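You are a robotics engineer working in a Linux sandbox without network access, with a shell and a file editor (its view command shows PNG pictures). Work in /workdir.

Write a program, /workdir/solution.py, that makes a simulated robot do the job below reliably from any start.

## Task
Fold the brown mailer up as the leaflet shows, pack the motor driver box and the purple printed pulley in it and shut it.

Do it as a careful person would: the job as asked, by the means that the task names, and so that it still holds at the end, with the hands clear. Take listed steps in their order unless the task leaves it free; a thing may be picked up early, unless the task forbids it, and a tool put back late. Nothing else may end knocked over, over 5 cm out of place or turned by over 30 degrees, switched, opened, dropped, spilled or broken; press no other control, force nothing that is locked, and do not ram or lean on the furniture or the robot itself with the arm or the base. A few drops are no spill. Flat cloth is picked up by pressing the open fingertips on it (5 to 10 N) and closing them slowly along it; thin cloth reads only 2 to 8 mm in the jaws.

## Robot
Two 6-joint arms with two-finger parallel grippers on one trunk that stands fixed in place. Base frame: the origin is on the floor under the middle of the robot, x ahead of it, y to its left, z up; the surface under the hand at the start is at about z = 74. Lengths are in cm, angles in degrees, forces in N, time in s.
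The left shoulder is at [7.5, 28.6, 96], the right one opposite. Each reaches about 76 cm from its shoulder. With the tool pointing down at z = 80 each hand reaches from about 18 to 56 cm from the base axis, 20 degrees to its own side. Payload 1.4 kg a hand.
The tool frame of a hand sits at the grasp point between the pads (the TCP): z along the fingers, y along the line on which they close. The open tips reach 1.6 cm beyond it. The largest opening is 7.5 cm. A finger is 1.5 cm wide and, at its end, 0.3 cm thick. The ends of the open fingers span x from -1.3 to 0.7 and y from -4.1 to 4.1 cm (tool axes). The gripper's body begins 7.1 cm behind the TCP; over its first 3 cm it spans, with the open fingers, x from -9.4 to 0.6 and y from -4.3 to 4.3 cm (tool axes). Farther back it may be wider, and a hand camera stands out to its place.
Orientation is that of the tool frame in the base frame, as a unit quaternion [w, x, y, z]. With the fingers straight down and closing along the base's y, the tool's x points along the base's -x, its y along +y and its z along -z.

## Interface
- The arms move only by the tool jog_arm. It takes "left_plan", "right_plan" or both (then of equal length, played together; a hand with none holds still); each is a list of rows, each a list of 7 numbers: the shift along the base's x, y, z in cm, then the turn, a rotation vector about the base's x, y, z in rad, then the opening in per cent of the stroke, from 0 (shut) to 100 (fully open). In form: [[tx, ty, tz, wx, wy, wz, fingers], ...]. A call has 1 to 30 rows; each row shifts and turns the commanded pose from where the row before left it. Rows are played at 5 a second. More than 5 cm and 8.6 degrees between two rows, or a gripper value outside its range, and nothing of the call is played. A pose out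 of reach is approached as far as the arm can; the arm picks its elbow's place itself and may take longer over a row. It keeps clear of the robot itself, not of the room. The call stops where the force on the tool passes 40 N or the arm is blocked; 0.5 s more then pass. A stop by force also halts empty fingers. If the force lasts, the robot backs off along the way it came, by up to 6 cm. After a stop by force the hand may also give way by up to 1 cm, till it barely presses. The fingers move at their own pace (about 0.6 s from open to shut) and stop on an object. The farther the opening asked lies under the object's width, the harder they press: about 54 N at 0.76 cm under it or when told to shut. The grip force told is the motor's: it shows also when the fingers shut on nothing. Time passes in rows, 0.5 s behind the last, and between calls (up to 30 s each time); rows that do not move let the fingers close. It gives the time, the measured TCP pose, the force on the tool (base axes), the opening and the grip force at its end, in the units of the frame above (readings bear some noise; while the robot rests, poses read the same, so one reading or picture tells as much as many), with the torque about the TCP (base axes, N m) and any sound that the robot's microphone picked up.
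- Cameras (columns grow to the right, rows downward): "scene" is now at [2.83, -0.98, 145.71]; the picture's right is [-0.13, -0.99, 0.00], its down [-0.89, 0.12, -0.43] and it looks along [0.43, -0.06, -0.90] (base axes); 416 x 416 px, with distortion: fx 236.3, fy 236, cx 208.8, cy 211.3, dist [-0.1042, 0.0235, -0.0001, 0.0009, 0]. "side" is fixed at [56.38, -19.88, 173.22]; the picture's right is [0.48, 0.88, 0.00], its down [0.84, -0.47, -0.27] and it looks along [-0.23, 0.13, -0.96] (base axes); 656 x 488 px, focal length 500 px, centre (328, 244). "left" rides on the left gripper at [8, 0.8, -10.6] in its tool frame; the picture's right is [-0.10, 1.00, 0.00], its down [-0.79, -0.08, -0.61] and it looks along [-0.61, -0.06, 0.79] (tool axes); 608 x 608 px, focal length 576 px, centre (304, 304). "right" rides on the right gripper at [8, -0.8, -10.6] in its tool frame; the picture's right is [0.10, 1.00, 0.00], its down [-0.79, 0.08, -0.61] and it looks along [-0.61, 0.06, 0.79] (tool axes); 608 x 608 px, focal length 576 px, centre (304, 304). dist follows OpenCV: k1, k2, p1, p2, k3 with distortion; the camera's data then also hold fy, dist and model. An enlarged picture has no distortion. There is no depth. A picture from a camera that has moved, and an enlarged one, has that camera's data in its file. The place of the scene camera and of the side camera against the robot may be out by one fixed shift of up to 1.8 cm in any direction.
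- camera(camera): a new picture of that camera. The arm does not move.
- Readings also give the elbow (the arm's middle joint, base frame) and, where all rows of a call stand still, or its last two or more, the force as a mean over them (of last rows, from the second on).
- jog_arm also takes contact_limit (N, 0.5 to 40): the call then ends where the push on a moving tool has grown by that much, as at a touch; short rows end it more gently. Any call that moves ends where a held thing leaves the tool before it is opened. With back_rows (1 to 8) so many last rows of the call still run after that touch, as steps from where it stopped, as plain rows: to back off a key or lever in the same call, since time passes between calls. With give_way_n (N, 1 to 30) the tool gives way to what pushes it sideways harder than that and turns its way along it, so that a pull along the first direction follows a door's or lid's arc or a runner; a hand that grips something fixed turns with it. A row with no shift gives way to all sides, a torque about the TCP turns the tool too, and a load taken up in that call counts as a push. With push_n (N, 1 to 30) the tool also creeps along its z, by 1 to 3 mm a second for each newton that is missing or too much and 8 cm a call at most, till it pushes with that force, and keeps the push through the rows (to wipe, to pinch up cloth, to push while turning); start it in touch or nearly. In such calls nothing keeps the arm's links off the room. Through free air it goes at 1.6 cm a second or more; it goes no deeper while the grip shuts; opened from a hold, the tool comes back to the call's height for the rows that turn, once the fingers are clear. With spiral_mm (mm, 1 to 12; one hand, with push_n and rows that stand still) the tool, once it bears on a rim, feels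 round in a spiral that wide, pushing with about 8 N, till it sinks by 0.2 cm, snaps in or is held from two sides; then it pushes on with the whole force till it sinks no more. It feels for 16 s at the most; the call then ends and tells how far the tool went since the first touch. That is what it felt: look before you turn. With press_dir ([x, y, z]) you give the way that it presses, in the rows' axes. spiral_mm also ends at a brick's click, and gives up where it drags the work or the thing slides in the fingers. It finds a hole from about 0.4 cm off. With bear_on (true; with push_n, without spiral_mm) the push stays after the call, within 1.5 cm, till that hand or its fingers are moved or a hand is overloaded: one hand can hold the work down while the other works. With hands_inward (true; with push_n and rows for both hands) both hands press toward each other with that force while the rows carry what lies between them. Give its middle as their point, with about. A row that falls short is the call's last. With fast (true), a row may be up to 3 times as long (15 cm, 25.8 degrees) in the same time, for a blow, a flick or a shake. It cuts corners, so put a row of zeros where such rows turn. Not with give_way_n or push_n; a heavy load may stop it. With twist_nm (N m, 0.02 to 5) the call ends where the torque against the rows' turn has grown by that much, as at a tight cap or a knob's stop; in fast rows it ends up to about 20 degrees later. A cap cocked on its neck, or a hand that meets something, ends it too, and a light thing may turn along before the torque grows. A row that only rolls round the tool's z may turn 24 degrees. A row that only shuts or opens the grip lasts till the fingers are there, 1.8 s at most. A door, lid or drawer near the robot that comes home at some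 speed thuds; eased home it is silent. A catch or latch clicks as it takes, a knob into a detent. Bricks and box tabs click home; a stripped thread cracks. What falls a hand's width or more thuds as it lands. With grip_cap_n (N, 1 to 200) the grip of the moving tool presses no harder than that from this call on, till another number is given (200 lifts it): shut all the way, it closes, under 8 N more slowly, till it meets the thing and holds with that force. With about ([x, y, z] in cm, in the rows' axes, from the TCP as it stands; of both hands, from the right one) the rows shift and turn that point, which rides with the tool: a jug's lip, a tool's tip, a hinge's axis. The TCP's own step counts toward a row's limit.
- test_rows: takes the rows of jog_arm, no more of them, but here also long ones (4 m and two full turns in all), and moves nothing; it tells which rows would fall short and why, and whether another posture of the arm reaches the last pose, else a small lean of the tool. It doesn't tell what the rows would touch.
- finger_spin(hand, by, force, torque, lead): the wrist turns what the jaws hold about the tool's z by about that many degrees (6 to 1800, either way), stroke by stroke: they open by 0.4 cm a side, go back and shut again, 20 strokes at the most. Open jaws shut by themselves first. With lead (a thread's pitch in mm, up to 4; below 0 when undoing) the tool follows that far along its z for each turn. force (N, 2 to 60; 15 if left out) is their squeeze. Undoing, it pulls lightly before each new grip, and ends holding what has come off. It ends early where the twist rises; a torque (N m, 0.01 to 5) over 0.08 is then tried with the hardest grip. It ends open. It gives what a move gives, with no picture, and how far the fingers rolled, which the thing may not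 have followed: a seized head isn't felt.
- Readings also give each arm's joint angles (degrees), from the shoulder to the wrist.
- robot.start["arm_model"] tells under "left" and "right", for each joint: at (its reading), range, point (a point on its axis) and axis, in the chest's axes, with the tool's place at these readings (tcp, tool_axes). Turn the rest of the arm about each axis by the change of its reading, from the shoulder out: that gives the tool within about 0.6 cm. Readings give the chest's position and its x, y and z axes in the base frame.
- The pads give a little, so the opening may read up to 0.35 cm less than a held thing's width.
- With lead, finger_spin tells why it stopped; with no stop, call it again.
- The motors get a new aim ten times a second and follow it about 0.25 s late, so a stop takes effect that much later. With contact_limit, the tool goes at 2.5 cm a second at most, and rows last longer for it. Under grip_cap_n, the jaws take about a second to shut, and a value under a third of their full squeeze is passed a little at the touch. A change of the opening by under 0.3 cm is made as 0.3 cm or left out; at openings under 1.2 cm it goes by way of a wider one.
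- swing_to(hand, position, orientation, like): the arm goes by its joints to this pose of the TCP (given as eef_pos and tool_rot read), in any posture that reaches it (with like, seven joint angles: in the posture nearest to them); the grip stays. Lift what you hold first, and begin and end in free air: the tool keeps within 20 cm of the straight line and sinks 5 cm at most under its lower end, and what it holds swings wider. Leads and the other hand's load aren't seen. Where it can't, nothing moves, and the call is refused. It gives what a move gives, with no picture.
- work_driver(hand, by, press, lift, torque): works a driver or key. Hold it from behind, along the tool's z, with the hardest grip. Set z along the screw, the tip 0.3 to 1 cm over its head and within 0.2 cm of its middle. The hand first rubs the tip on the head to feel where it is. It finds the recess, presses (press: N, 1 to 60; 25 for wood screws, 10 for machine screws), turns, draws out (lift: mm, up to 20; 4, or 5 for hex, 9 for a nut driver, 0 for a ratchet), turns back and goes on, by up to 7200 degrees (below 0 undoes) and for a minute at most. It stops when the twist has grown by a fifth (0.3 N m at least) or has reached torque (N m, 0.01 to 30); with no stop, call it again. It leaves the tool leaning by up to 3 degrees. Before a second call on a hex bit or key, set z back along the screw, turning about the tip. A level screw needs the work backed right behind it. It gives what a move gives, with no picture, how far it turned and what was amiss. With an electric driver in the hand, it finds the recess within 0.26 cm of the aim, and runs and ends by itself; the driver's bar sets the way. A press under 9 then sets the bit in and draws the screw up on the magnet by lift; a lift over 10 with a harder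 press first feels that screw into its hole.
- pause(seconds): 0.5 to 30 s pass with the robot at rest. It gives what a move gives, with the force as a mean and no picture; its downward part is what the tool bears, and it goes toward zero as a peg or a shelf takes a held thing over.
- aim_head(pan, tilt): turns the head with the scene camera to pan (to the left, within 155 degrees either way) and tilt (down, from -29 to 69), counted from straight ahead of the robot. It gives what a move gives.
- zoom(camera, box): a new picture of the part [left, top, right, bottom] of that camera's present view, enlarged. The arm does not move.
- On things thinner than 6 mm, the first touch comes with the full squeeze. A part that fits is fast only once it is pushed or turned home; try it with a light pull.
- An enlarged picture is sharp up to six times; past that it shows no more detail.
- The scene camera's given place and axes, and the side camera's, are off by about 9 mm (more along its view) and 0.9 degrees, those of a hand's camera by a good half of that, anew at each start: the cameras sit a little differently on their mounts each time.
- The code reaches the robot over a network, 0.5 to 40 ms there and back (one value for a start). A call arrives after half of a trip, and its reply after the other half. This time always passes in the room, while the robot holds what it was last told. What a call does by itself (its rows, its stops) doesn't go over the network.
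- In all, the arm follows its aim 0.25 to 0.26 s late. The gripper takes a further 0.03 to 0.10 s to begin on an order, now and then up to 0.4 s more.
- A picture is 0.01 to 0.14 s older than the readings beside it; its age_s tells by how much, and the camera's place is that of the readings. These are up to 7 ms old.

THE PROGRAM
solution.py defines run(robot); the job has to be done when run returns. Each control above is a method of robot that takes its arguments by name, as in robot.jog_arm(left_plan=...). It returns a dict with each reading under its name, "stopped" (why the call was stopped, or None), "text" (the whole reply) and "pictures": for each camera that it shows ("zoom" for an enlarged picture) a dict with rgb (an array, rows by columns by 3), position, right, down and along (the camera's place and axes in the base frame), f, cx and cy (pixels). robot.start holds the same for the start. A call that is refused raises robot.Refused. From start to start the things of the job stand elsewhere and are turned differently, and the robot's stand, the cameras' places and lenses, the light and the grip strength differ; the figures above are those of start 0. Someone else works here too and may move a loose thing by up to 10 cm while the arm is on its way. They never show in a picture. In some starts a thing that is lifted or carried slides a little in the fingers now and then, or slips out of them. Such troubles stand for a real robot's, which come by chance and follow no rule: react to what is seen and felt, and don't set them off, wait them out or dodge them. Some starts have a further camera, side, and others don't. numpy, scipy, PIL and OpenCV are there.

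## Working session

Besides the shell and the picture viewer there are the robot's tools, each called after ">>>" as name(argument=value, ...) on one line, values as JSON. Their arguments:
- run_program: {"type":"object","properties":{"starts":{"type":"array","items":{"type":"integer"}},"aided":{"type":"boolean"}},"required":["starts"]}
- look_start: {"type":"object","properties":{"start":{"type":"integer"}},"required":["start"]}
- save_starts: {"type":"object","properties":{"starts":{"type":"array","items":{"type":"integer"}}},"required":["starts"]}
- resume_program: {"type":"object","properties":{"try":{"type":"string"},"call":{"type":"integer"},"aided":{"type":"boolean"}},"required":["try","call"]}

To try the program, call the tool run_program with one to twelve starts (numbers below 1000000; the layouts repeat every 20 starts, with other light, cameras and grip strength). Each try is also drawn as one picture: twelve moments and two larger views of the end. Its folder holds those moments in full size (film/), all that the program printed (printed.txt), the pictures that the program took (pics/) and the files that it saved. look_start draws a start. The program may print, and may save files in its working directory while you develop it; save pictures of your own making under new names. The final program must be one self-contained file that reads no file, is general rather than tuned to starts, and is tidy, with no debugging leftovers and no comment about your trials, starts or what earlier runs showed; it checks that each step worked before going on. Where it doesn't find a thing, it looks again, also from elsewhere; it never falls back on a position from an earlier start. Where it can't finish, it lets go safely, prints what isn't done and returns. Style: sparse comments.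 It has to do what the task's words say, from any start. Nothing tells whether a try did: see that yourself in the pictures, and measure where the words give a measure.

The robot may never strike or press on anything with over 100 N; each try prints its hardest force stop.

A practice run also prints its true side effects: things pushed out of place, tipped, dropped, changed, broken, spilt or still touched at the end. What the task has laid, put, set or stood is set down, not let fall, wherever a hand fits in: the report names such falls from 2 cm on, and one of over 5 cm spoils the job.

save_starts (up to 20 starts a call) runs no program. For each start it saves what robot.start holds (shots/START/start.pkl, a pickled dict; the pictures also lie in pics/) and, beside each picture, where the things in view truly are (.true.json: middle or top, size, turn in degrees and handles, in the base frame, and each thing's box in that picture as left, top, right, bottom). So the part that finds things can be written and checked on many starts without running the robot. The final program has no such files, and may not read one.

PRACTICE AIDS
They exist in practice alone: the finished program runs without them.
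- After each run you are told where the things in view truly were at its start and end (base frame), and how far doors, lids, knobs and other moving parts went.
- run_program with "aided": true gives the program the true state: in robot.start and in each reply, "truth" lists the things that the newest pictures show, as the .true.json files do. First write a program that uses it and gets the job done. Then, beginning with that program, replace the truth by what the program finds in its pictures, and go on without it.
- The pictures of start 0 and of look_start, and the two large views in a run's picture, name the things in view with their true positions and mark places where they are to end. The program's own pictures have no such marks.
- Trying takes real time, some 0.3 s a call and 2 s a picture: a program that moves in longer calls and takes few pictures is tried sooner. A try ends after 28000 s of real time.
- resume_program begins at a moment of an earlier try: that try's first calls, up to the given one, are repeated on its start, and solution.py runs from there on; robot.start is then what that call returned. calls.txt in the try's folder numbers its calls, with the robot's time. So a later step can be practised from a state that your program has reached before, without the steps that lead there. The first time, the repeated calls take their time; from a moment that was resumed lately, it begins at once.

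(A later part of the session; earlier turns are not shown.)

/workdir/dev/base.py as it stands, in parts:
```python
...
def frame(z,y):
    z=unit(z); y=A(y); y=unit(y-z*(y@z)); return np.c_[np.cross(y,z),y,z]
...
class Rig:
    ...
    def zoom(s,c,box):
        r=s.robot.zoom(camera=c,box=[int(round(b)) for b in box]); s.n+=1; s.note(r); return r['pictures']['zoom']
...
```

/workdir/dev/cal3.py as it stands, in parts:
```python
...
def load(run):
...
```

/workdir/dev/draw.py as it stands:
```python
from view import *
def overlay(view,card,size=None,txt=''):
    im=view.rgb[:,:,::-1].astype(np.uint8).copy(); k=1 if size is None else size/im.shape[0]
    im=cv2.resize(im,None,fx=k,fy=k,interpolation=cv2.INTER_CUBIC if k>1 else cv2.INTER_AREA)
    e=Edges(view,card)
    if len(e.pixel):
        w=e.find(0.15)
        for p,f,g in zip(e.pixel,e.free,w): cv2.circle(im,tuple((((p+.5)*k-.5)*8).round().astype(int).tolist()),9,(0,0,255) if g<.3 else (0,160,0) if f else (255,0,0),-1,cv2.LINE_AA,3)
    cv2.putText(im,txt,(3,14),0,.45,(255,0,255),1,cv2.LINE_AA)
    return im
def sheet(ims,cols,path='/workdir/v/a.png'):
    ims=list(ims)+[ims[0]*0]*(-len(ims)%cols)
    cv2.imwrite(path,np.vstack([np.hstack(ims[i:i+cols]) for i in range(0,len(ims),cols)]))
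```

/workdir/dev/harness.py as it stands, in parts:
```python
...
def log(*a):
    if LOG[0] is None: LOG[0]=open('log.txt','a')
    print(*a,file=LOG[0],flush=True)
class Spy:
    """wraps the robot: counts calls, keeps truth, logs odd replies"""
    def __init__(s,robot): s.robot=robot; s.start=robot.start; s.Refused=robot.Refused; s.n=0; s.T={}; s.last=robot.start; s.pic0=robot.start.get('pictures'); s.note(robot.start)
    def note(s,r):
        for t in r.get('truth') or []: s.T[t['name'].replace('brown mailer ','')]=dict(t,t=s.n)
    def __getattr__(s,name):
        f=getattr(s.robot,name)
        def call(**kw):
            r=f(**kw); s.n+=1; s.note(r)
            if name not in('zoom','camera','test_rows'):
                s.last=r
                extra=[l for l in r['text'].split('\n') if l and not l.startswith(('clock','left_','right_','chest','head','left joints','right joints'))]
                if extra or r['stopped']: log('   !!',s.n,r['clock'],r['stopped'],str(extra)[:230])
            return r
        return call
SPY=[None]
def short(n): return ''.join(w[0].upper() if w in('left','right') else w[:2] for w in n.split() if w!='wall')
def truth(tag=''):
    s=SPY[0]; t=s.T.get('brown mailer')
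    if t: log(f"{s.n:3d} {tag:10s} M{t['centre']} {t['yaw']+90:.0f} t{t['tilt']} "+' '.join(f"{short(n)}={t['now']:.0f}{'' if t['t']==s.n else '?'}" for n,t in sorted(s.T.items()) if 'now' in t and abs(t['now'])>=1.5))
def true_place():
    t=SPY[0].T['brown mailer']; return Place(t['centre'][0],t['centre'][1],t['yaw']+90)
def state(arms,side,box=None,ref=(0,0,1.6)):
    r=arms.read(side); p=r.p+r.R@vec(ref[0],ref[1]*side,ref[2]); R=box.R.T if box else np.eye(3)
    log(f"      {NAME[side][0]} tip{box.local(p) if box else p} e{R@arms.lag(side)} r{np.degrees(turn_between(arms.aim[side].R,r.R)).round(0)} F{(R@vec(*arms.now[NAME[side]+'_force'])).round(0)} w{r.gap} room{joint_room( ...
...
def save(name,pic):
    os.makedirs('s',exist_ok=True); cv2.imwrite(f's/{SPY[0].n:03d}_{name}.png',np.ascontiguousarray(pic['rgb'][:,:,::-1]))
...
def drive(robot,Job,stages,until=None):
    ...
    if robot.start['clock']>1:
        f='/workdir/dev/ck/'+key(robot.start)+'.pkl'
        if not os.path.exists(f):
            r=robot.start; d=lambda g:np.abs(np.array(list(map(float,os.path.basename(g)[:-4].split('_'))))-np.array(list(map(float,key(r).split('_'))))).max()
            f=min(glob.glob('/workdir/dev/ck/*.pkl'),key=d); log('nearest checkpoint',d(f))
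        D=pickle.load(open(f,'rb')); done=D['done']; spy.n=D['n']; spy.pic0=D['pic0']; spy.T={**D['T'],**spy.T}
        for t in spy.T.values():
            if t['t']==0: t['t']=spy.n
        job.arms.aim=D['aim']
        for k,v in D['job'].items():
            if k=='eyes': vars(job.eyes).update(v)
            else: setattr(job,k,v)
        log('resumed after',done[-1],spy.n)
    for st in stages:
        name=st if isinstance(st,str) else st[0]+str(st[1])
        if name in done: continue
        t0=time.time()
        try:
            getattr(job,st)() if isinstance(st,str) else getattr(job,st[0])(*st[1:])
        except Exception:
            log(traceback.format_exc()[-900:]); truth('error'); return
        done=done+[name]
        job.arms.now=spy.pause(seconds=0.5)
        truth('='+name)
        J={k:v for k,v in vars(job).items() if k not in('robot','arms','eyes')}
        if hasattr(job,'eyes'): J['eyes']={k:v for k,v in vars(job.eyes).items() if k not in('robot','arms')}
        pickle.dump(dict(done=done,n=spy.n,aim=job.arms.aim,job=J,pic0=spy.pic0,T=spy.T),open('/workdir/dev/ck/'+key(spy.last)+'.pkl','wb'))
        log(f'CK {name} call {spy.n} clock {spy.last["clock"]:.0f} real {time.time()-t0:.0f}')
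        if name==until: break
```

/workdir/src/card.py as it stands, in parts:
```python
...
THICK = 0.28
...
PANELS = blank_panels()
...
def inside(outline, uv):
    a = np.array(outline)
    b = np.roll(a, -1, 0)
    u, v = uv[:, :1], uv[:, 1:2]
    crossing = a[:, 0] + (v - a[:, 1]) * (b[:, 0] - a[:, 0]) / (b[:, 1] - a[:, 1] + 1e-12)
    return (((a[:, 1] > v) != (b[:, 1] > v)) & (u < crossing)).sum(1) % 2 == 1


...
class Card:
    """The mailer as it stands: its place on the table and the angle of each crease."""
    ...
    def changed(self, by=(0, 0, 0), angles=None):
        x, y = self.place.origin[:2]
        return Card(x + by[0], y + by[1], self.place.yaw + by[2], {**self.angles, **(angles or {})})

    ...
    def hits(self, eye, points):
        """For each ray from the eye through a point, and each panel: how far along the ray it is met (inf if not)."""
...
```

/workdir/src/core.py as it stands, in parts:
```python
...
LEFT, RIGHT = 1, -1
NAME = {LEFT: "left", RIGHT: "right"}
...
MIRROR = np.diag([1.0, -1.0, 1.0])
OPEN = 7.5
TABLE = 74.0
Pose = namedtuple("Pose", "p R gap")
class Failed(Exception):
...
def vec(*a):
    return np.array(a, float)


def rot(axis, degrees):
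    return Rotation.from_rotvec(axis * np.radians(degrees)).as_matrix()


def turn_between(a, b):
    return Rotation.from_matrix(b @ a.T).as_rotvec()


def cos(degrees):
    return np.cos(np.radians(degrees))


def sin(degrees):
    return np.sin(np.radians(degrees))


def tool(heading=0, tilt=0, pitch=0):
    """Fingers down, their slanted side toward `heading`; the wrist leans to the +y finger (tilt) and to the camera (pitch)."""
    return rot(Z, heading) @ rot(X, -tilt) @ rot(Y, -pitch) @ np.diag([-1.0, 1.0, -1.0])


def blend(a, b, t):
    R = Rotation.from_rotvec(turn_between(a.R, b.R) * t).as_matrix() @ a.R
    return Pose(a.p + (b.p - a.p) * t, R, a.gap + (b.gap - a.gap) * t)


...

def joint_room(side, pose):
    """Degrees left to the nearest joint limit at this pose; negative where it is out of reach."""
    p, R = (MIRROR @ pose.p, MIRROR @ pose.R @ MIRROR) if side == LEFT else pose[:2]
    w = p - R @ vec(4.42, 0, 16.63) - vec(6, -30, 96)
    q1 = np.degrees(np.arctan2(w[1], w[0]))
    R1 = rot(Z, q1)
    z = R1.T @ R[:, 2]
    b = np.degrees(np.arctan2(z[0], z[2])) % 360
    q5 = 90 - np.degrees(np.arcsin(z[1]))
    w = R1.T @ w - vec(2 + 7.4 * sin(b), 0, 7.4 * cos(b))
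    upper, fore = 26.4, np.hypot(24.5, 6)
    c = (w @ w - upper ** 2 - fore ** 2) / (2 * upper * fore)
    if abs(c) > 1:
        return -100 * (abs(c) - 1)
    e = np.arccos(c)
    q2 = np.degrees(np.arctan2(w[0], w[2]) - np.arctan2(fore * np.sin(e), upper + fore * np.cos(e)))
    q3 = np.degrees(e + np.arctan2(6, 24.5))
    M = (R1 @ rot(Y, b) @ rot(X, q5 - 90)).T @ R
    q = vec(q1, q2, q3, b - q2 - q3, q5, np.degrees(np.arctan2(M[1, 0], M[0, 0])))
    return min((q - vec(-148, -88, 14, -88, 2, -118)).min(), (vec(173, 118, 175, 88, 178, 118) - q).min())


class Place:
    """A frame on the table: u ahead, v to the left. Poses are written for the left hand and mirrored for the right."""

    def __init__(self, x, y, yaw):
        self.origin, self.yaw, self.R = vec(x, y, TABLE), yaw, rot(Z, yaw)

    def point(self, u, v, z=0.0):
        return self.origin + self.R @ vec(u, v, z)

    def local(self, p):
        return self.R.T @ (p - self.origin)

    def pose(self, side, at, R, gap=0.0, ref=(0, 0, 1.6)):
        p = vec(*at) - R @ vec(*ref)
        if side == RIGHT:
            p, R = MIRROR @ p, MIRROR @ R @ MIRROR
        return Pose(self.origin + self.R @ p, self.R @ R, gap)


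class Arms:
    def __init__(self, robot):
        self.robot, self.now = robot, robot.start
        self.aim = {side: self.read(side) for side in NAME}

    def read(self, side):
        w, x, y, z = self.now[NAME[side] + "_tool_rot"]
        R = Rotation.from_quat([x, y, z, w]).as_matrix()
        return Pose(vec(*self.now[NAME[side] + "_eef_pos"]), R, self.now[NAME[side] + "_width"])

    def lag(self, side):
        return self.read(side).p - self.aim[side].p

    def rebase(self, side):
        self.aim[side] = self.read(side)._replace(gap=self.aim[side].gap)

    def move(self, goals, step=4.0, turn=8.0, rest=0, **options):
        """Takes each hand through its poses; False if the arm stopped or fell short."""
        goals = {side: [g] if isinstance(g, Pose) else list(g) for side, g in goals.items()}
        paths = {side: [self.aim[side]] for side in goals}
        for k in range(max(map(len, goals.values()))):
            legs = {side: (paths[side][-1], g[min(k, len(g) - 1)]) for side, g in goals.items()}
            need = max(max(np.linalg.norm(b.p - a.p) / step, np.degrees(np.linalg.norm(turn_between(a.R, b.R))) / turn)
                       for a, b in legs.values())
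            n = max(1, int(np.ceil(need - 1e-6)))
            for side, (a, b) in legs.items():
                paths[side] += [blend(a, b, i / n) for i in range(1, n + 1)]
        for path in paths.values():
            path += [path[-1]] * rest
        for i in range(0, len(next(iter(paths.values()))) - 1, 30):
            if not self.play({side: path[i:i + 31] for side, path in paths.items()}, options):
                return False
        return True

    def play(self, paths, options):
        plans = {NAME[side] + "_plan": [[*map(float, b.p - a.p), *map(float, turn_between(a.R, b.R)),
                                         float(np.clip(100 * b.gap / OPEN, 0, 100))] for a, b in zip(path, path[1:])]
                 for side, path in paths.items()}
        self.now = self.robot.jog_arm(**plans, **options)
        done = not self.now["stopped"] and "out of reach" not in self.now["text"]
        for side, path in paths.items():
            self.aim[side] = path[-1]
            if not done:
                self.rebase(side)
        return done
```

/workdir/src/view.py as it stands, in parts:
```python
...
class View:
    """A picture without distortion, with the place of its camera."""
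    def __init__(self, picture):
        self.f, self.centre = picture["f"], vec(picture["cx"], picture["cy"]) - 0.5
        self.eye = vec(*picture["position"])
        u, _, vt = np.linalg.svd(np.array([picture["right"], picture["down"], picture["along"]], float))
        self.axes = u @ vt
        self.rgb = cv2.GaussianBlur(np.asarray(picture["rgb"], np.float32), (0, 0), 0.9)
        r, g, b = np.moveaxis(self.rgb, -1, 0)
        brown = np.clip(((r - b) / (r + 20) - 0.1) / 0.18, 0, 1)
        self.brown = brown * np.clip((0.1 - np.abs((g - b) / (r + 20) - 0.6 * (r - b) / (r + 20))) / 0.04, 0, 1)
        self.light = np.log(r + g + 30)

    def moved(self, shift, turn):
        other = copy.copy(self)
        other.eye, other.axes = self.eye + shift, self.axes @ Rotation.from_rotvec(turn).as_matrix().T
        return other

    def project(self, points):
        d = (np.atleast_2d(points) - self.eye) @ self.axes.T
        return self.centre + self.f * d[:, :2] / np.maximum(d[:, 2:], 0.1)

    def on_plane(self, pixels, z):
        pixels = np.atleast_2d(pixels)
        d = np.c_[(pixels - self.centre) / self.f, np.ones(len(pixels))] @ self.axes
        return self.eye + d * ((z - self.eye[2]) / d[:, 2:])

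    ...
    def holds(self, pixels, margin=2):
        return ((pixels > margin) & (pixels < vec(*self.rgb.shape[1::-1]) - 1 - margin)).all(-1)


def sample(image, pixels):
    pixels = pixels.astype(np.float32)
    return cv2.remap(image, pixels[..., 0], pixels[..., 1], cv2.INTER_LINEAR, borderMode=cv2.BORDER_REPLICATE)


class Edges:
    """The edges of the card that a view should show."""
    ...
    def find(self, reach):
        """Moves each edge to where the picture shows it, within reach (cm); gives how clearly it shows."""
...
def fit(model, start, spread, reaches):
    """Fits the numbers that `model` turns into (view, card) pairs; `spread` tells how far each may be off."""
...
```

View /workdir/v/a.png

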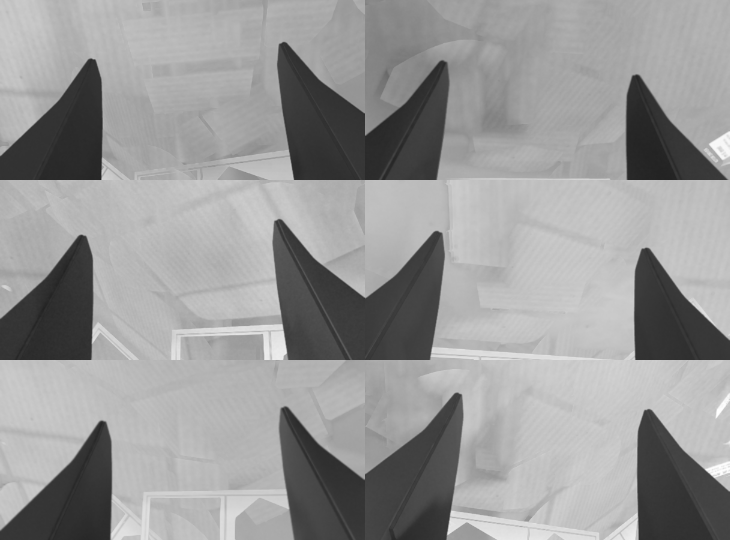

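```bash
cd /workdir; python3 - <<'E'
s=open('src/core.py').read()
a=s.index('def joint_room'); b=s.index('class Place')
s=s[:a]+'''def mirrored(pose):
    return Pose(MIRROR @ pose.p, MIRROR @ pose.R @ MIRROR, pose.gap)


def joints(side, pose):
    """The joint angles that reach a pose (as the right arm's), and how far it lies beyond the arm's length."""
    p, R, _ = mirrored(pose) if side == LEFT else pose
    w = p - R @ vec(4.42, 0, 16.63) - vec(6, -30, 96)
    q1 = np.degrees(np.arctan2(w[1], w[0]))
    R1 = rot(Z, q1)
    z = R1.T @ R[:, 2]
    b = np.degrees(np.arctan2(z[0], z[2])) % 360
    q5 = 90 - np.degrees(np.arcsin(z[1]))
    w = R1.T @ w - vec(2 + 7.4 * sin(b), 0, 7.4 * cos(b))
    upper, fore = 26.4, np.hypot(24.5, 6)
    c = (w @ w - upper ** 2 - fore ** 2) / (2 * upper * fore)
    e = np.arccos(np.clip(c, -1, 1))
    q2 = np.degrees(np.arctan2(w[0], w[2]) - np.arctan2(fore * np.sin(e), upper + fore * np.cos(e)))
    q3 = np.degrees(e + np.arctan2(6, 24.5))
    M = (R1 @ rot(Y, b) @ rot(X, q5 - 90)).T @ R
    return vec(q1, q2, q3, b - q2 - q3, q5, np.degrees(np.arctan2(M[1, 0], M[0, 0]))), max(abs(c) - 1, 0)


def joint_room(side, pose):
    """Degrees left to the nearest joint limit at this pose; negative where it is out of reach."""
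    q, beyond = joints(side, pose)
    return min((q - vec(-148, -88, 14, -88, 2, -118)).min(), (vec(173, 118, 175, 88, 178, 118) - q).min()) - 100 * beyond


def chain(q):
    """The right arm at these angles: the tool's pose, and each joint's place and axis."""
    R, p, places, axes = np.eye(3), vec(6, -30, 96), [], []
    for angle, axis, link in zip(q - vec(0, 0, 0, 0, 90, 0), (Z, Y, Y, Y, X, Z),
                                 ((2, 0, 0), (0, 0, 26.4), (-6, 0, 24.5), (0, 0, 7.4), (0, 0, 0), (4.42, 0, 16.63))):
        places.append(p)
        axes.append(R @ axis)
        R = R @ rot(axis, angle)
        p = p + R @ vec(*link)
    return Pose(p, R, 0.0), np.array(places), np.array(axes)


def weight_torques(q):
    hand, at, axes = chain(q)
    masses = vec(0, 1.3, 1.0, 0.45, 0.4, 0.7)
    centres = np.array([at[0], *(at[1:4] + at[2:5]) / 2, at[4] + hand.R @ vec(0, 0, 4), at[4] + hand.R @ vec(3, 0, 9)])
    return vec(*(np.cross(centres[j:] - at[j], -0.0981 * masses[j:, None] * Z).sum(0) @ axes[j] for j in range(6)))


class ArmError:
    """How a hand's true pose differs from its reading: the joints' offsets, their sag, and the world frame's own error."""

    def __init__(self, side, offsets=np.zeros(6), sag=np.zeros(6), frame=np.zeros(4)):
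        self.side, self.offsets, self.sag, self.frame = side, offsets, sag, frame

    def true(self, reading, q=None, torques=None):
        q = joints(self.side, reading)[0] if q is None else q
        torques = weight_torques(q) if torques is None else torques
        plain, bent = chain(q)[0], chain(q + self.offsets + self.sag * torques)[0]
        if self.side == LEFT:
            plain, bent = mirrored(plain), mirrored(bent)
        G = rot(Z, self.frame[3])
        p = G @ (reading.p + bent.p - plain.p - 35 * X) + 35 * X + self.frame[:3]
        return Pose(p, G @ bent.R @ plain.R.T @ reading.R, reading.gap)

    def reading(self, pose):
        guess = pose
        for _ in range(3):
            got = self.true(guess)
            guess = Pose(guess.p + pose.p - got.p, pose.R @ got.R.T @ guess.R, pose.gap)
        return guess


'''+s[b:]
s=s.replace('''        p = vec(*at) - R @ vec(*ref)
        if side == RIGHT:
            p, R = MIRROR @ p, MIRROR @ R @ MIRROR
        return Pose(self.origin + self.R @ p, self.R @ R, gap)
''','''        pose = Pose(vec(*at) - R @ vec(*ref), R, gap)
        p, R, _ = mirrored(pose) if side == RIGHT else pose
        return Pose(self.origin + self.R @ p, self.R @ R, gap)
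''')
a=s.index('class Arms')
s=s[:a]+'''class Arms:
    """Moves the hands in true poses; `sent` is the same aim as the motors count it."""

    def __init__(self, robot):
        self.robot, self.now = robot, robot.start
        self.sent = {side: self.reading(side) for side in NAME}
        self.set_errors({side: ArmError(side) for side in NAME})

    def set_errors(self, errors):
        self.error = errors
        self.aim = {side: errors[side].true(self.sent[side]) for side in NAME}

    def reading(self, side):
        w, x, y, z = self.now[NAME[side] + "_tool_rot"]
        R = Rotation.from_quat([x, y, z, w]).as_matrix()
        return Pose(vec(*self.now[NAME[side] + "_eef_pos"]), R, self.now[NAME[side] + "_width"])

    def read(self, side):
        return self.error[side].true(self.reading(side))

    def lag(self, side):
        return self.read(side).p - self.aim[side].p

    def move(self, goals, step=4.0, turn=7.5, rest=0, **options):
        """Takes each hand through its poses; False if the arm stopped or fell short."""
        goals = {side: [g] if isinstance(g, Pose) else list(g) for side, g in goals.items()}
        paths = {side: [self.aim[side]] for side in goals}
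        for k in range(max(map(len, goals.values()))):
            legs = {side: (paths[side][-1], g[min(k, len(g) - 1)]) for side, g in goals.items()}
            need = max(max(np.linalg.norm(b.p - a.p) / step, np.degrees(np.linalg.norm(turn_between(a.R, b.R))) / turn)
                       for a, b in legs.values())
            n = max(1, int(np.ceil(need - 1e-6)))
            for side, (a, b) in legs.items():
                paths[side] += [blend(a, b, i / n) for i in range(1, n + 1)]
        paths = {side: path[1:] + [path[-1]] * rest for side, path in paths.items()}
        return all(self.play({side: path[i:i + 30] for side, path in paths.items()}, options)
                   for i in range(0, len(next(iter(paths.values()))), 30))

    def play(self, paths, options):
        sent = {side: [self.sent[side]] + [self.error[side].reading(p) for p in path] for side, path in paths.items()}
        plans = {NAME[side] + "_plan": [[*map(float, b.p - a.p), *map(float, turn_between(a.R, b.R)),
                                         float(np.clip(100 * b.gap / OPEN, 0, 100))] for a, b in zip(path, path[1:])]
                 for side, path in sent.items()}
        self.now = self.robot.jog_arm(**plans, **options)
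        done = not self.now["stopped"] and "out of reach" not in self.now["text"]
        for side, path in paths.items():
            self.aim[side], self.sent[side] = path[-1], sent[side][-1]
            if not done:
                self.sent[side] = self.reading(side)._replace(gap=path[-1].gap)
                self.aim[side] = self.error[side].true(self.sent[side])
        return done

    def travel(self, goals, height=12.0):
        """Up, across and down to each pose."""
        paths = {}
        for side, goal in goals.items():
            z, here = max(TABLE + height, goal.p[2]), self.aim[side]
            paths[side] = [here._replace(p=vec(*here.p[:2], max(here.p[2], z))), goal._replace(p=vec(*goal.p[:2], z)), goal]
        return self.move(paths, step=4.4)
'''
s=s.replace('''def rot(axis, degrees):
    return Rotation.from_rotvec(axis * np.radians(degrees)).as_matrix()
''','''def rot(axis, degrees):
    return cv2.Rodrigues(axis * np.radians(degrees))[0]
''')
open('src/core.py','w').write(s)
E
cat > src/eyes.py <<'E'
from view import *


def fingertips(light):
    """Where the two open fingertips lie in a hand camera's picture."""
    window = cv2.normalize(light[150:450], None, 0, 255, cv2.NORM_MINMAX).astype(np.uint8)
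    dark = cv2.threshold(window, 0, 1, cv2.THRESH_BINARY_INV + cv2.THRESH_OTSU)[1]
    parts = cv2.connectedComponents(cv2.morphologyEx(dark, cv2.MORPH_OPEN, np.ones((3, 3), np.uint8)))[1]
    tips = []
    for column in (90, 517):
        rows, columns = np.nonzero(parts == parts[-1, column])
        top = rows < rows.min() + 10
        tips.append((columns[top].mean(), rows[top].mean() + 150))
    return np.array(tips)


def camera_mount(side, view, reading, light):
    """The hand camera's place and axes in the tool frame, the place corrected by where it sees the fingertips."""
    eye, axes = reading.R.T @ (view.eye - reading.p), view.axes @ reading.R
    rays = np.c_[(fingertips(light) - view.centre) / view.f, [1, 1]] @ axes
    apart = vec(0, OPEN + 0.38, 0)
    depths = np.linalg.lstsq(np.c_[-rays[0], rays[1]], apart, rcond=None)[0]
    seen = vec(0.53, 0, 1.5) - depths @ rays / 2
    sound = np.linalg.norm(seen - eye) < 2.0 and np.linalg.norm(np.c_[-rays[0], rays[1]] @ depths - apart) < 0.4
    return (seen if sound else eye), axes


def aligned(view, card):
    """A hand camera's view, moved so that it agrees with the flat blank; and how well it does."""
    cell = 8
    n, margin = view.rgb.shape[0] // cell, int(view.f * np.radians(9) / cell)
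    grid = (np.mgrid[-margin:n + margin, -margin:n + margin][::-1].reshape(2, -1).T + 0.5) * cell - 0.5
    shape = np.isfinite(card.hits(view.eye, view.on_plane(grid, TABLE + THICK)).min(1)).reshape(n + 2 * margin, -1)
    brown, light = (cv2.resize(image, (n, n), interpolation=cv2.INTER_AREA) for image in (view.brown, view.light))
    evidence = (brown - 0.5) * (light > np.percentile(light, 80) - 0.6)
    score = cv2.matchTemplate(shape.astype(np.float32), evidence.astype(np.float32), cv2.TM_CCORR)
    down, right = (np.array(np.unravel_index(score.argmax(), score.shape)) - margin) * cell / view.f
    start = np.r_[0, 0, 0, view.axes[1] * right - view.axes[0] * down]
    x, quality = fit(lambda x: [(view.moved(x[:3], x[3:]), card)], start, [1] * 3 + [0.06] * 3, (1.5, 1.2, 0.8, 0.5, 0.3, 0.2))
    return view.moved(x[:3], x[3:]), quality


class Sighting:
    """A hand's true pose as its camera tells it, with a weight for each direction."""

    def __init__(self, side, reading, view, card, mount):
        self.side, self.reading = side, reading
        self.q = joints(side, reading)[0]
        self.torques = weight_torques(self.q)
        self.R = view.axes.T @ mount[1]
        self.p = view.eye - self.R @ mount[0]
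        edges = Edges(view, card)
        edges.find(0.2)

        def misfit(x):
            return edges.misfit(view.moved(x[:3] + np.cross(x[3:], view.eye - self.p), x[3:]), card)

        J = np.array([(misfit(1e-3 * d) - misfit(np.zeros(6))) / 1e-3 for d in np.eye(6)]).T / 0.25
        spread = np.linalg.inv(J.T @ J + 1e-3 * np.eye(6)) + np.diag([0.1] * 3 + [0.004] * 3) ** 2
        self.weight = np.linalg.cholesky(np.linalg.inv(spread)).T

    def misfit(self, error, mount_turn):
        pose = error.true(self.reading, self.q, self.torques)
        return np.r_[self.p - pose.p, turn_between(pose.R @ cv2.Rodrigues(mount_turn)[0], self.R)]


def fit_arms(sightings):
    """Each arm's error and its camera's turn on the mount, and how far each sighting stays off them."""
    spread = vec(*[3] * 6, 0.01, 0.3, 0.3, 1, 1, 1, *[0.01] * 3)

    def model(x):
        parts = dict(zip(NAME, x[4:].reshape(2, -1) * spread))
        return {side: (ArmError(side, c[:6], c[6:12], x[:4] * vec(2, 2, 0.5, 1.5)), c[12:]) for side, c in parts.items()}

    def residuals(x):
        arms = model(x)
        return np.concatenate([s.weight @ s.misfit(*arms[s.side]) for s in sightings] + [x])

    arms = model(least_squares(residuals, np.zeros(4 + 2 * len(spread)), loss="soft_l1", f_scale=2.0, max_nfev=12).x)
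    return arms, vec(*(np.linalg.norm(s.misfit(*arms[s.side])[:3]) for s in sightings))


class Eyes:
    def __init__(self, robot, arms):
        self.robot, self.arms = robot, arms
        self.head, self.head_error, self.mounts = None, np.zeros(6), {}

    def turn_head(self, pan, tilt):
        self.arms.now = self.robot.aim_head(pan=pan, tilt=tilt)
        self.head, self.head_error = self.robot.camera(camera="scene")["pictures"]["scene"], np.zeros(6)

    def scene(self, point, half):
        """An enlarged picture from the head that reaches `half` centimetres round the point."""
        head = self.head
        shift, turn = self.head_error[:3], cv2.Rodrigues(self.head_error[3:])[0]
        d = np.array([head["right"], head["down"], head["along"]]) @ turn.T @ (point - head["position"] - shift)
        lens = np.array([[head["f"], 0, head["cx"]], [0, head.get("fy", head["f"]), head["cy"]], [0, 0, 1]], float)
        pixel = cv2.projectPoints(d[None], np.zeros(3), np.zeros(3), lens, vec(*head.get("dist", [0] * 5)))[0].ravel()
        size = min(head["rgb"].shape[:2])
        radius = min(half * head["f"] / d[2], size / 2 - 1)
        x, y = np.clip(pixel, radius, size - radius)
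        box = [int(round(b)) for b in (x - radius, y - radius, x + radius, y + radius)]
        return View(self.robot.zoom(camera="scene", box=box)["pictures"]["zoom"]).moved(shift, self.head_error[3:])

    def hand(self, side):
        view = View(self.robot.camera(camera=NAME[side])["pictures"][NAME[side]])
        if side in self.mounts:
            pose, (eye, axes) = self.arms.read(side), self.mounts[side]
            view.eye, view.axes = pose.p + pose.R @ eye, axes @ pose.R.T
        return view


def flat_blank(view):
    """The place where the flat blank fits the brown on the table best, and the share of it that is brown."""
    cell, half = 0.75, 45
    grid = np.mgrid[-20:100:cell, -60:60:cell]
    pixels = view.project(np.c_[grid.reshape(2, -1).T, np.full(grid[0].size, TABLE)]).reshape(*grid[0].shape, 2)
    brown = (sample(view.brown, pixels) * view.holds(pixels)).astype(np.float32)
    uv = np.mgrid[-half:half + 1, -half:half + 1].reshape(2, -1).T * cell
    shape = np.any([inside(panel[3], uv + 1e-3) for panel in PANELS.values()], 0).reshape(2 * half + 1, -1).astype(np.float32)
    border = cv2.dilate(shape, np.ones((7, 7))) - shape
    best = (-np.inf,)
    for yaw in range(-180, 180, 3):
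        turn = cv2.getRotationMatrix2D((half, half), yaw, 1)
        pattern = cv2.warpAffine(shape / shape.sum() - border / border.sum(), turn, shape.shape)
        score = cv2.filter2D(brown, -1, pattern, borderType=cv2.BORDER_CONSTANT)
        i, j = np.unravel_index(score.argmax(), score.shape)
        best = max(best, (score[i, j], *grid[:, i, j], yaw))
    return Card(*best[1:]), best[0]
E
cat > src/job.py <<'E'
from eyes import *

FLOOR = Place(0, 0, 0)
SURVEY = [((-2, 14, 16), (0, 0, -15)), ((-2, 14, 8), (0, 15, -10)), ((-2, 16, 5), (0, 45, 0)), ((0, 12, 12), (-45, 0, 0)),
          ((0, 8, 10), (-90, 0, 10)), ((0, 8, 6), (-90, 0, 30)), ((-5, 4, 8), (-90, -20, 0)), ((0, 0, 14), (-120, 0, -10)),
          ((0, -4, 12), (-90, 0, 10)), ((6, 10, 12), (-30, 20, 10)), ((10, 10, 6), (0, 20, 20)), ((3, 16, 11), (-50, 30, -5))]


class Job:
    def __init__(self, robot):
        self.robot = robot
        self.arms = Arms(robot)
        self.eyes = Eyes(robot, self.arms)
        self.card = None

    def park(self, *sides):
        self.arms.travel({side: FLOOR.pose(side, (27, 40, 18), tool(), OPEN) for side in sides or NAME}, 18)

    def find_blank(self):
        for pan, tilt in ((0, 62), (20, 55), (-20, 55)):
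            self.eyes.turn_head(pan, tilt)
            card, match = flat_blank(self.eyes.scene(vec(42, pan / 2, TABLE), 48))
            view = self.eyes.scene(card.place.point(7, 0), 27)
            x, _ = fit(lambda x: [(view, card.changed(x))], np.zeros(3), (1, 1, 3), (2.0, 1.2, 0.8))
            card = card.changed(x)
            views = [self.eyes.scene(card.place.point(*uv), 15) for uv in ((0, 11), (0, -11), (16, 0))]
            error, quality = fit(lambda x: [(v.moved(x[:3], x[3:]), card) for v in views], np.zeros(6),
                                 [1.5] * 3 + [0.02] * 3, (1.0, 0.6, 0.4, 0.25, 0.2))
            note("blank", card.place.origin, card.place.yaw, match, quality, error[:3], np.degrees(error[3:]))
            if match > 0.5 and quality > 0.6:
                self.eyes.head_error, self.card = error, card
                return
        raise Failed("the flat mailer was not found")

    def sight_hand(self, side):
        """Looks at the blank with one hand's camera from many postures."""
        shots = []
        self.eyes.mounts.pop(side, None)
        for at, angles in SURVEY:
            pose = self.card.place.pose(side, at, tool(*angles), OPEN)
            if joint_room(side, pose) > 3:
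                (self.arms.move if shots else self.arms.travel)({side: pose})
                shots.append((self.arms.reading(side), self.eyes.hand(side)))
        self.park(side)
        reading, view = shots[0]
        mount = self.eyes.mounts[side] = camera_mount(side, view, reading, np.max([v.light for _, v in shots], 0))
        fitted = [(reading, *aligned(view, self.card)) for reading, view in shots]
        note("mount", mount[0], [round(q, 2) for *_, q in fitted])
        return [Sighting(side, reading, view, self.card, mount) for reading, view, quality in fitted if quality > 0.5]

    def calibrate(self):
        self.park()
        for _ in range(3):
            self.find_blank()
            sightings = self.sight_hand(LEFT) + self.sight_hand(RIGHT)
            arms, misses = fit_arms(sightings)
            note("misses", misses, arms[LEFT][0].frame)
            if all(sum(s.side == side and miss < 0.5 for s, miss in zip(sightings, misses)) >= 5 for side in NAME):
                self.arms.set_errors({side: error for side, (error, _) in arms.items()})
                for side, (_, turn) in arms.items():
                    self.eyes.mounts[side] = (self.eyes.mounts[side][0], self.eyes.mounts[side][1] @ cv2.Rodrigues(turn)[0].T)
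                return
        raise Failed("the hands' cameras don't agree with the arms")
E
python3 - <<'E'
s=open('/workdir/dev/harness.py').read()
s=s.replace("job.arms.aim=D['aim']\n","vars(job.arms).update(D['aim'])\n").replace("aim=job.arms.aim,","aim={k:v for k,v in vars(job.arms).items() if k not in('robot','now')},")
s=s.replace("class Spy:","import builtins; builtins.note=log\nclass Spy:")
s=s.replace("""    s=SPY[0]
    for cam in cams:""","""    s=SPY[0]
    for cam in cams:
        if cam not in('left','right') and cam not in s.pic0: continue""")
s=s.replace("""            r=f(**kw); s.n+=1; s.note(r)
""","""            r=f(**kw); s.n+=1; s.note(r)
            if name=='camera' and kw['camera']=='scene': s.pic0={**s.pic0,'scene':r['pictures']['scene']}
""")
open('/workdir/dev/harness.py','w').write(s)
E
cat > dev/exp.py <<'E'
from harness import *
from job import *
import job
class Job(job.Job):
    pass
STAGES=['calibrate']
E
cat > solution.py <<'E'
import sys; sys.path.insert(0,'/workdir/dev')
import harness, exp
def run(robot): harness.drive(robot,exp.Job,exp.STAGES)
E
cat > /tmp/t.py <<'E'
import sys,pickle,time; sys.path[:0]=['/workdir/dev','/workdir/src']
from draw import *
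from eyes import *
np.set_printoptions(precision=2,suppress=True,linewidth=200)
for run in ('021_start7','021_start2','021_start8'):
    D=pickle.load(open(f'/workdir/runs/{run}/D.pkl','rb')); t=D['truth']; t0=time.time()
    c,m=flat_blank(View(D['all'])); print(t['centre'],t['yaw']+90,c.place.origin,c.place.yaw,m,time.time()-t0)
    card=Card(*t['centre'][:2],t['yaw']+90); S=[]
    for side in NAME:
        vs=[v for v in D['views'] if v['side']==side]; V=[View(v['pic']) for v in vs]
        mount=camera_mount(side,V[0],Pose(*vs[0]['pose']),np.max([w.light for w,v in zip(V,vs) if v['pose'][2]>7.4],0)); print(mount[0])
        for v,w in zip(vs,V): S.append(Sighting(side,Pose(*v['pose']),aligned(w,card)[0],card,mount))
    print(time.time()-t0); arms,miss=fit_arms(S); print(miss,arms[1][0].frame,time.time()-t0)
    p=S[3].reading; e=arms[1][0]; print(e.true(e.reading(p)).p-p.p, S[3].q, np.delete(D['views'][3]['q'],2))
E
python3 /tmp/t.py
```

```text
[36.4, 7.1, 74.1] 0.0 [39.25  9.   74.  ] 0 0.75066346 0.25226640701293945
[  7.87   0.55 -10.57]
[  8.39  -0.52 -10.06]
1.911588191986084
[0.13 0.1  0.11 0.11 0.12 0.24 0.08 0.32 0.13 0.13 0.2  0.17 0.09 0.3  0.15 0.07 0.23 0.35 0.37 0.56 0.42] [ 0.28 -0.02 -0.34  0.29] 3.998535633087158
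[ 0. -0. -0.] [ 22.64  24.04  99.96  56.12  89.88 -22.13] [ 22.6  24.  100.   56.1  89.8 -22.2]
[35.9, -9.9, 74.1] 0.0 [37.75 -8.25 74.  ] 0 0.87516034 0.23623085021972656
[  7.57   0.83 -10.34]
[ 7.58 -0.55 -9.41]
1.7466974258422852
[0.08 0.1  0.23 0.06 0.09 0.22 0.31 0.21 0.22 0.08 0.12 0.11 0.13 0.2  0.09 0.29 0.08 0.18 0.14 0.2 ] [0.03 0.78 0.01 1.72] 3.305311918258667
[ 0. -0. -0.] [ 47.64  40.76  77.17  55.06  83.46 -41.79] [ 47.6  40.8  77.1  55.1  83.5 -41.7]
[32.0, 5.8, 74.1] 0.0 [34.    8.25 74.  ] 0 0.9357238 0.26385927200317383
[  8.42   0.33 -11.1 ]
[  7.56  -0.96 -10.86]
2.196491241455078
[0.17 0.04 0.14 0.19 0.16 0.2  0.18 0.31 0.15 0.27 0.23 0.12 0.17 0.59 0.2  0.15 0.14 0.11 0.21 0.09 0.17 0.19 0.17 0.13] [-0.76  1.26 -0.09  2.5 ] 4.440853595733643
[ 0.  0. -0.] [ 27.56  16.54 109.8   53.29  89.69 -17.21] [ 27.5  16.5 109.8  53.4  89.7 -17.3]
```

```bash
cd /workdir; cat > dev/exp.py <<'E'
from harness import *
from job import *
import job
def pad(gap,x=0.0): return (x,gap/2,1.6)
def true_angles():
    out={}
    for n,t in SPY[0].T.items():
        if 'now' not in t: continue
        w=n.split(); side={'left':LEFT,'right':RIGHT}.get(w[0]); r=' '.join(w[1:] if side else w)
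        r={'front wall':'front','back wall':'back','tuck flap':'tuck','lid wing':'wing','outer wall':'outer','wall top':'top','inner wall':'inner'}.get(r,r)
        k=(r,side) if side else r
        if k in PANELS: out[k]=t['now']
        else: log('??',n)
    return out
class Job(job.Job):
    def look(s,tag='look'):
        view=s.eyes.scene(s.card.place.point(6,0,2),26); card=s.card.changed(angles=true_angles())
        x,q=fit(lambda x:[(view,card.changed(x))],np.zeros(3),(1,1,3),(2,1.2,.6,.3,.2)); s.card=card.changed(x); s.box=s.card.place
        log('   look',x,round(q,2))
        os.makedirs('v',exist_ok=True); pickle.dump((view.rgb.astype(np.uint8),view.f,view.centre,view.eye,view.axes,s.card,{k:tuple(s.arms.read(k)) for k in NAME}),open(f'v/{SPY[0].n:03d}_{tag}.pkl','wb'))
    def hold_pose(s,side,u,w,z,heading=-90,gap=OPEN,pitch=35): return s.box.pose(side,(u,w,z),tool(heading,0,pitch),gap,(0.6,0,1.6))
    def tipshot(s,side,name,gap,r=60):
        y=(gap/2)*side; eye,ax=s.eyes.mounts[side]; d=ax@(vec(0.3,y,1.6)-eye); u,v=304+576*d[:2]/d[2]
        save(name,s.robot.zoom(camera=NAME[side],box=[int(u-r),int(v-r),int(u+r),int(v+r)])['pictures']['zoom'])
    def arc(s,side,u,edge,r,hold,top,back,follow,gap=6,pre=1.8):
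        s.look(); a=s.arms
        def P(w,z,tilt=15): return s.box.pose(side,(u,w,z),tool(0,tilt,0),gap,pad(gap))
        a.travel({-side:s.hold_pose(-side,*hold,2),side:P(edge+1.5,2)})
        a.move({-side:s.hold_pose(-side,*hold,-2.2)},step=1.5)
        s.look()
        def step(name,poses,st=0.6):
            a.move({side:poses},step=st,turn=5); state(a,side,s.box,pad(gap)); truth(name)
        log('== side',side,u,top,back,follow)
        step('down',[P(edge+1.2,-.5)])
        step('push',[P(edge-pre,-.5)])
        A=lambda t,pre=pre:P(edge-r+r*cos(t)-pre,r*sin(t)+.3,15-follow*t)
        for t in range(10,top+1,10): step(f'up{t}',[A(t-5),A(t)])
        step('back',[A(t) for t in np.linspace(top,back,4)])
        step('free',[A(back,-1.5)])
        a.move({side:P(edge+3,5),-side:s.hold_pose(-side,*hold,5)})
    def test(s):
        s.arc(RIGHT,0,21.4,5.9,(0,3),60,35,0)
        s.arc(LEFT,0,21.4,5.9,(0,3),60,35,.5)
        s.arc(LEFT,17.7,13.1,4.9,(15,3),40,25,0)
        s.arc(RIGHT,17.7,13.1,4.9,(15,3),40,25,.5)
STAGES=['calibrate','test']
E
```

```text
(no output)
```

>>> run_program(starts=[8], aided=true)

```text
start 8: the program ran to its end; ended at 119 s after 110 calls; force stops 0; side effects: none; picture: runs/022_start8/film.png
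truly, at the start (base frame, cm): brown mailer middle [32.0, 5.8, 74.1], turned -90.0 degrees; motor driver box middle [43.2, 34.7, 74.9], turned -47.0 degrees; brown mailer inside top [32.4, 5.8, 74.3], turned -90.0 degrees; purple printed pulley middle [44.1, -18.9, 74.8], turned 173.0 degrees; brown mailer right front ear middle [23.7, -5.5, 74.1], turned to -0.0 degrees (shut 90.0, open 0.0); brown mailer right outer wall middle [31.9, -6.5, 74.1], turned to -0.0 degrees (shut 90.0, open 0.0); brown mailer right wall top middle [31.9, -9.8, 74.1], turned to 0.0 degrees (shut 90.0, open 0.0); brown mailer right inner wall middle [31.9, -13.0, 74.1], turned to 0.0 degrees (shut 90.0, open 0.0); brown mailer front wall middle [23.7, 5.9, 74.1], turned to 0.0 degrees (shut 90.0, open 0.0); brown mailer right back ear middle [40.1, -5.6, 74.1], turned to 0.0 degrees (shut 90.0, open 0.0); brown mailer back wall middle [40.4, 5.7, 74.1], turned to -0.0 degrees (shut 90.0, open 0.0); brown mailer right lid wing middle [48.5, -4.7, 74.1], turned to 0.0 degrees (shut 90.0, open 0.0); brown mailer left front ear middle [23.9, 17.2, 74.1], turned to -0.0 degrees (shut 90.0, open 0.0); brown mailer left outer wall middle [32.1, 18.1, 74.1], turned to -0.0 degrees (shut 90.0, open 0.0); brown mailer lid middle [48.6, 5.7, 74.1], turned to -0.0 degrees (shut 90.0, open 0.0); brown mailer left back ear middle [40.3, 17.1, 74.1], turned to 0.0 degrees (shut 90.0, open 0.0)
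truly, at the end (base frame, cm): brown mailer middle [32.7, 5.9, 74.2], turned -91.0 degrees; motor driver box middle [43.2, 34.7, 74.9], turned -47.0 degrees; brown mailer inside top [33.1, 5.9, 74.3], turned -91.0 degrees; purple printed pulley middle [44.1, -18.9, 74.8], turned 173.0 degrees; brown mailer lid middle [49.3, 5.6, 74.1], turned to 0.0 degrees (shut 90.0, open 0.0); brown mailer right lid wing middle [49.2, -4.7, 74.2], turned to 0.2 degrees (shut 90.0, open 0.0); brown mailer left lid wing middle [49.5, 16.0, 74.2], turned to 0.3 degrees (shut 90.0, open 0.0); brown mailer back wall middle [41.1, 5.8, 74.2], turned to -0.0 degrees (shut 90.0, open 0.0); brown mailer left back ear middle [41.1, 17.1, 74.2], turned to 0.0 degrees (shut 90.0, open 0.0); brown mailer tuck flap middle [57.1, 5.5, 74.2], turned to 0.0 degrees (shut 90.0, open 0.0); brown mailer right back ear middle [40.8, -5.6, 74.2], turned to 0.0 degrees (shut 90.0, open 0.0); brown mailer left outer wall middle [32.9, 18.2, 74.2], turned to 0.0 degrees (shut 90.0, open 0.0); brown mailer right wall top middle [32.5, -9.7, 74.3], turned to 15.8 degrees (shut 90.0, open 0.0); brown mailer right outer wall middle [32.6, -6.4, 74.2], turned to 0.4 degrees (shut 90.0, open 0.0); brown mailer right inner wall middle [32.5, -12.7, 75.3], turned to 2.6 degrees (shut 90.0, open 0.0); brown mailer left wall top middle [33.0, 21.5, 74.2], turned to 4.5 degrees (shut 90.0, open 0.0)
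truly, parts that move: brown mailer right front ear turns from 90 (shut) to 0 (open) degrees: -0 at the start, -0 to -0 on the way, 0 at the end; brown mailer right outer wall turns from 90 (shut) to 0 (open) degrees: -0 at the start, -0 to 5.9 on the way, 0.4 at the end; brown mailer right wall top turns from 90 (shut) to 0 (open) degrees: 0 at the start, 0 to 38.1 on the way, 15.8 at the end; brown mailer right inner wall turns from 90 (shut) to 0 (open) degrees: 0 at the start, 0 to 15.8 on the way, 2.6 at the end; brown mailer front wall turns from 90 (shut) to 0 (open) degrees: 0 at the start, 0 to 0 on the way, 0 at the end; brown mailer right back ear turns from 90 (shut) to 0 (open) degrees: 0 at the start, 0 to 0 on the way, 0 at the end; brown mailer back wall turns from 90 (shut) to 0 (open) degrees: -0 at the start, -0 to -0 on the way, -0 at the end; brown mailer right lid wing turns from 90 (shut) to 0 (open) degrees: 0 at the start, 0 to 0.2 on the way, 0.2 at the end
```

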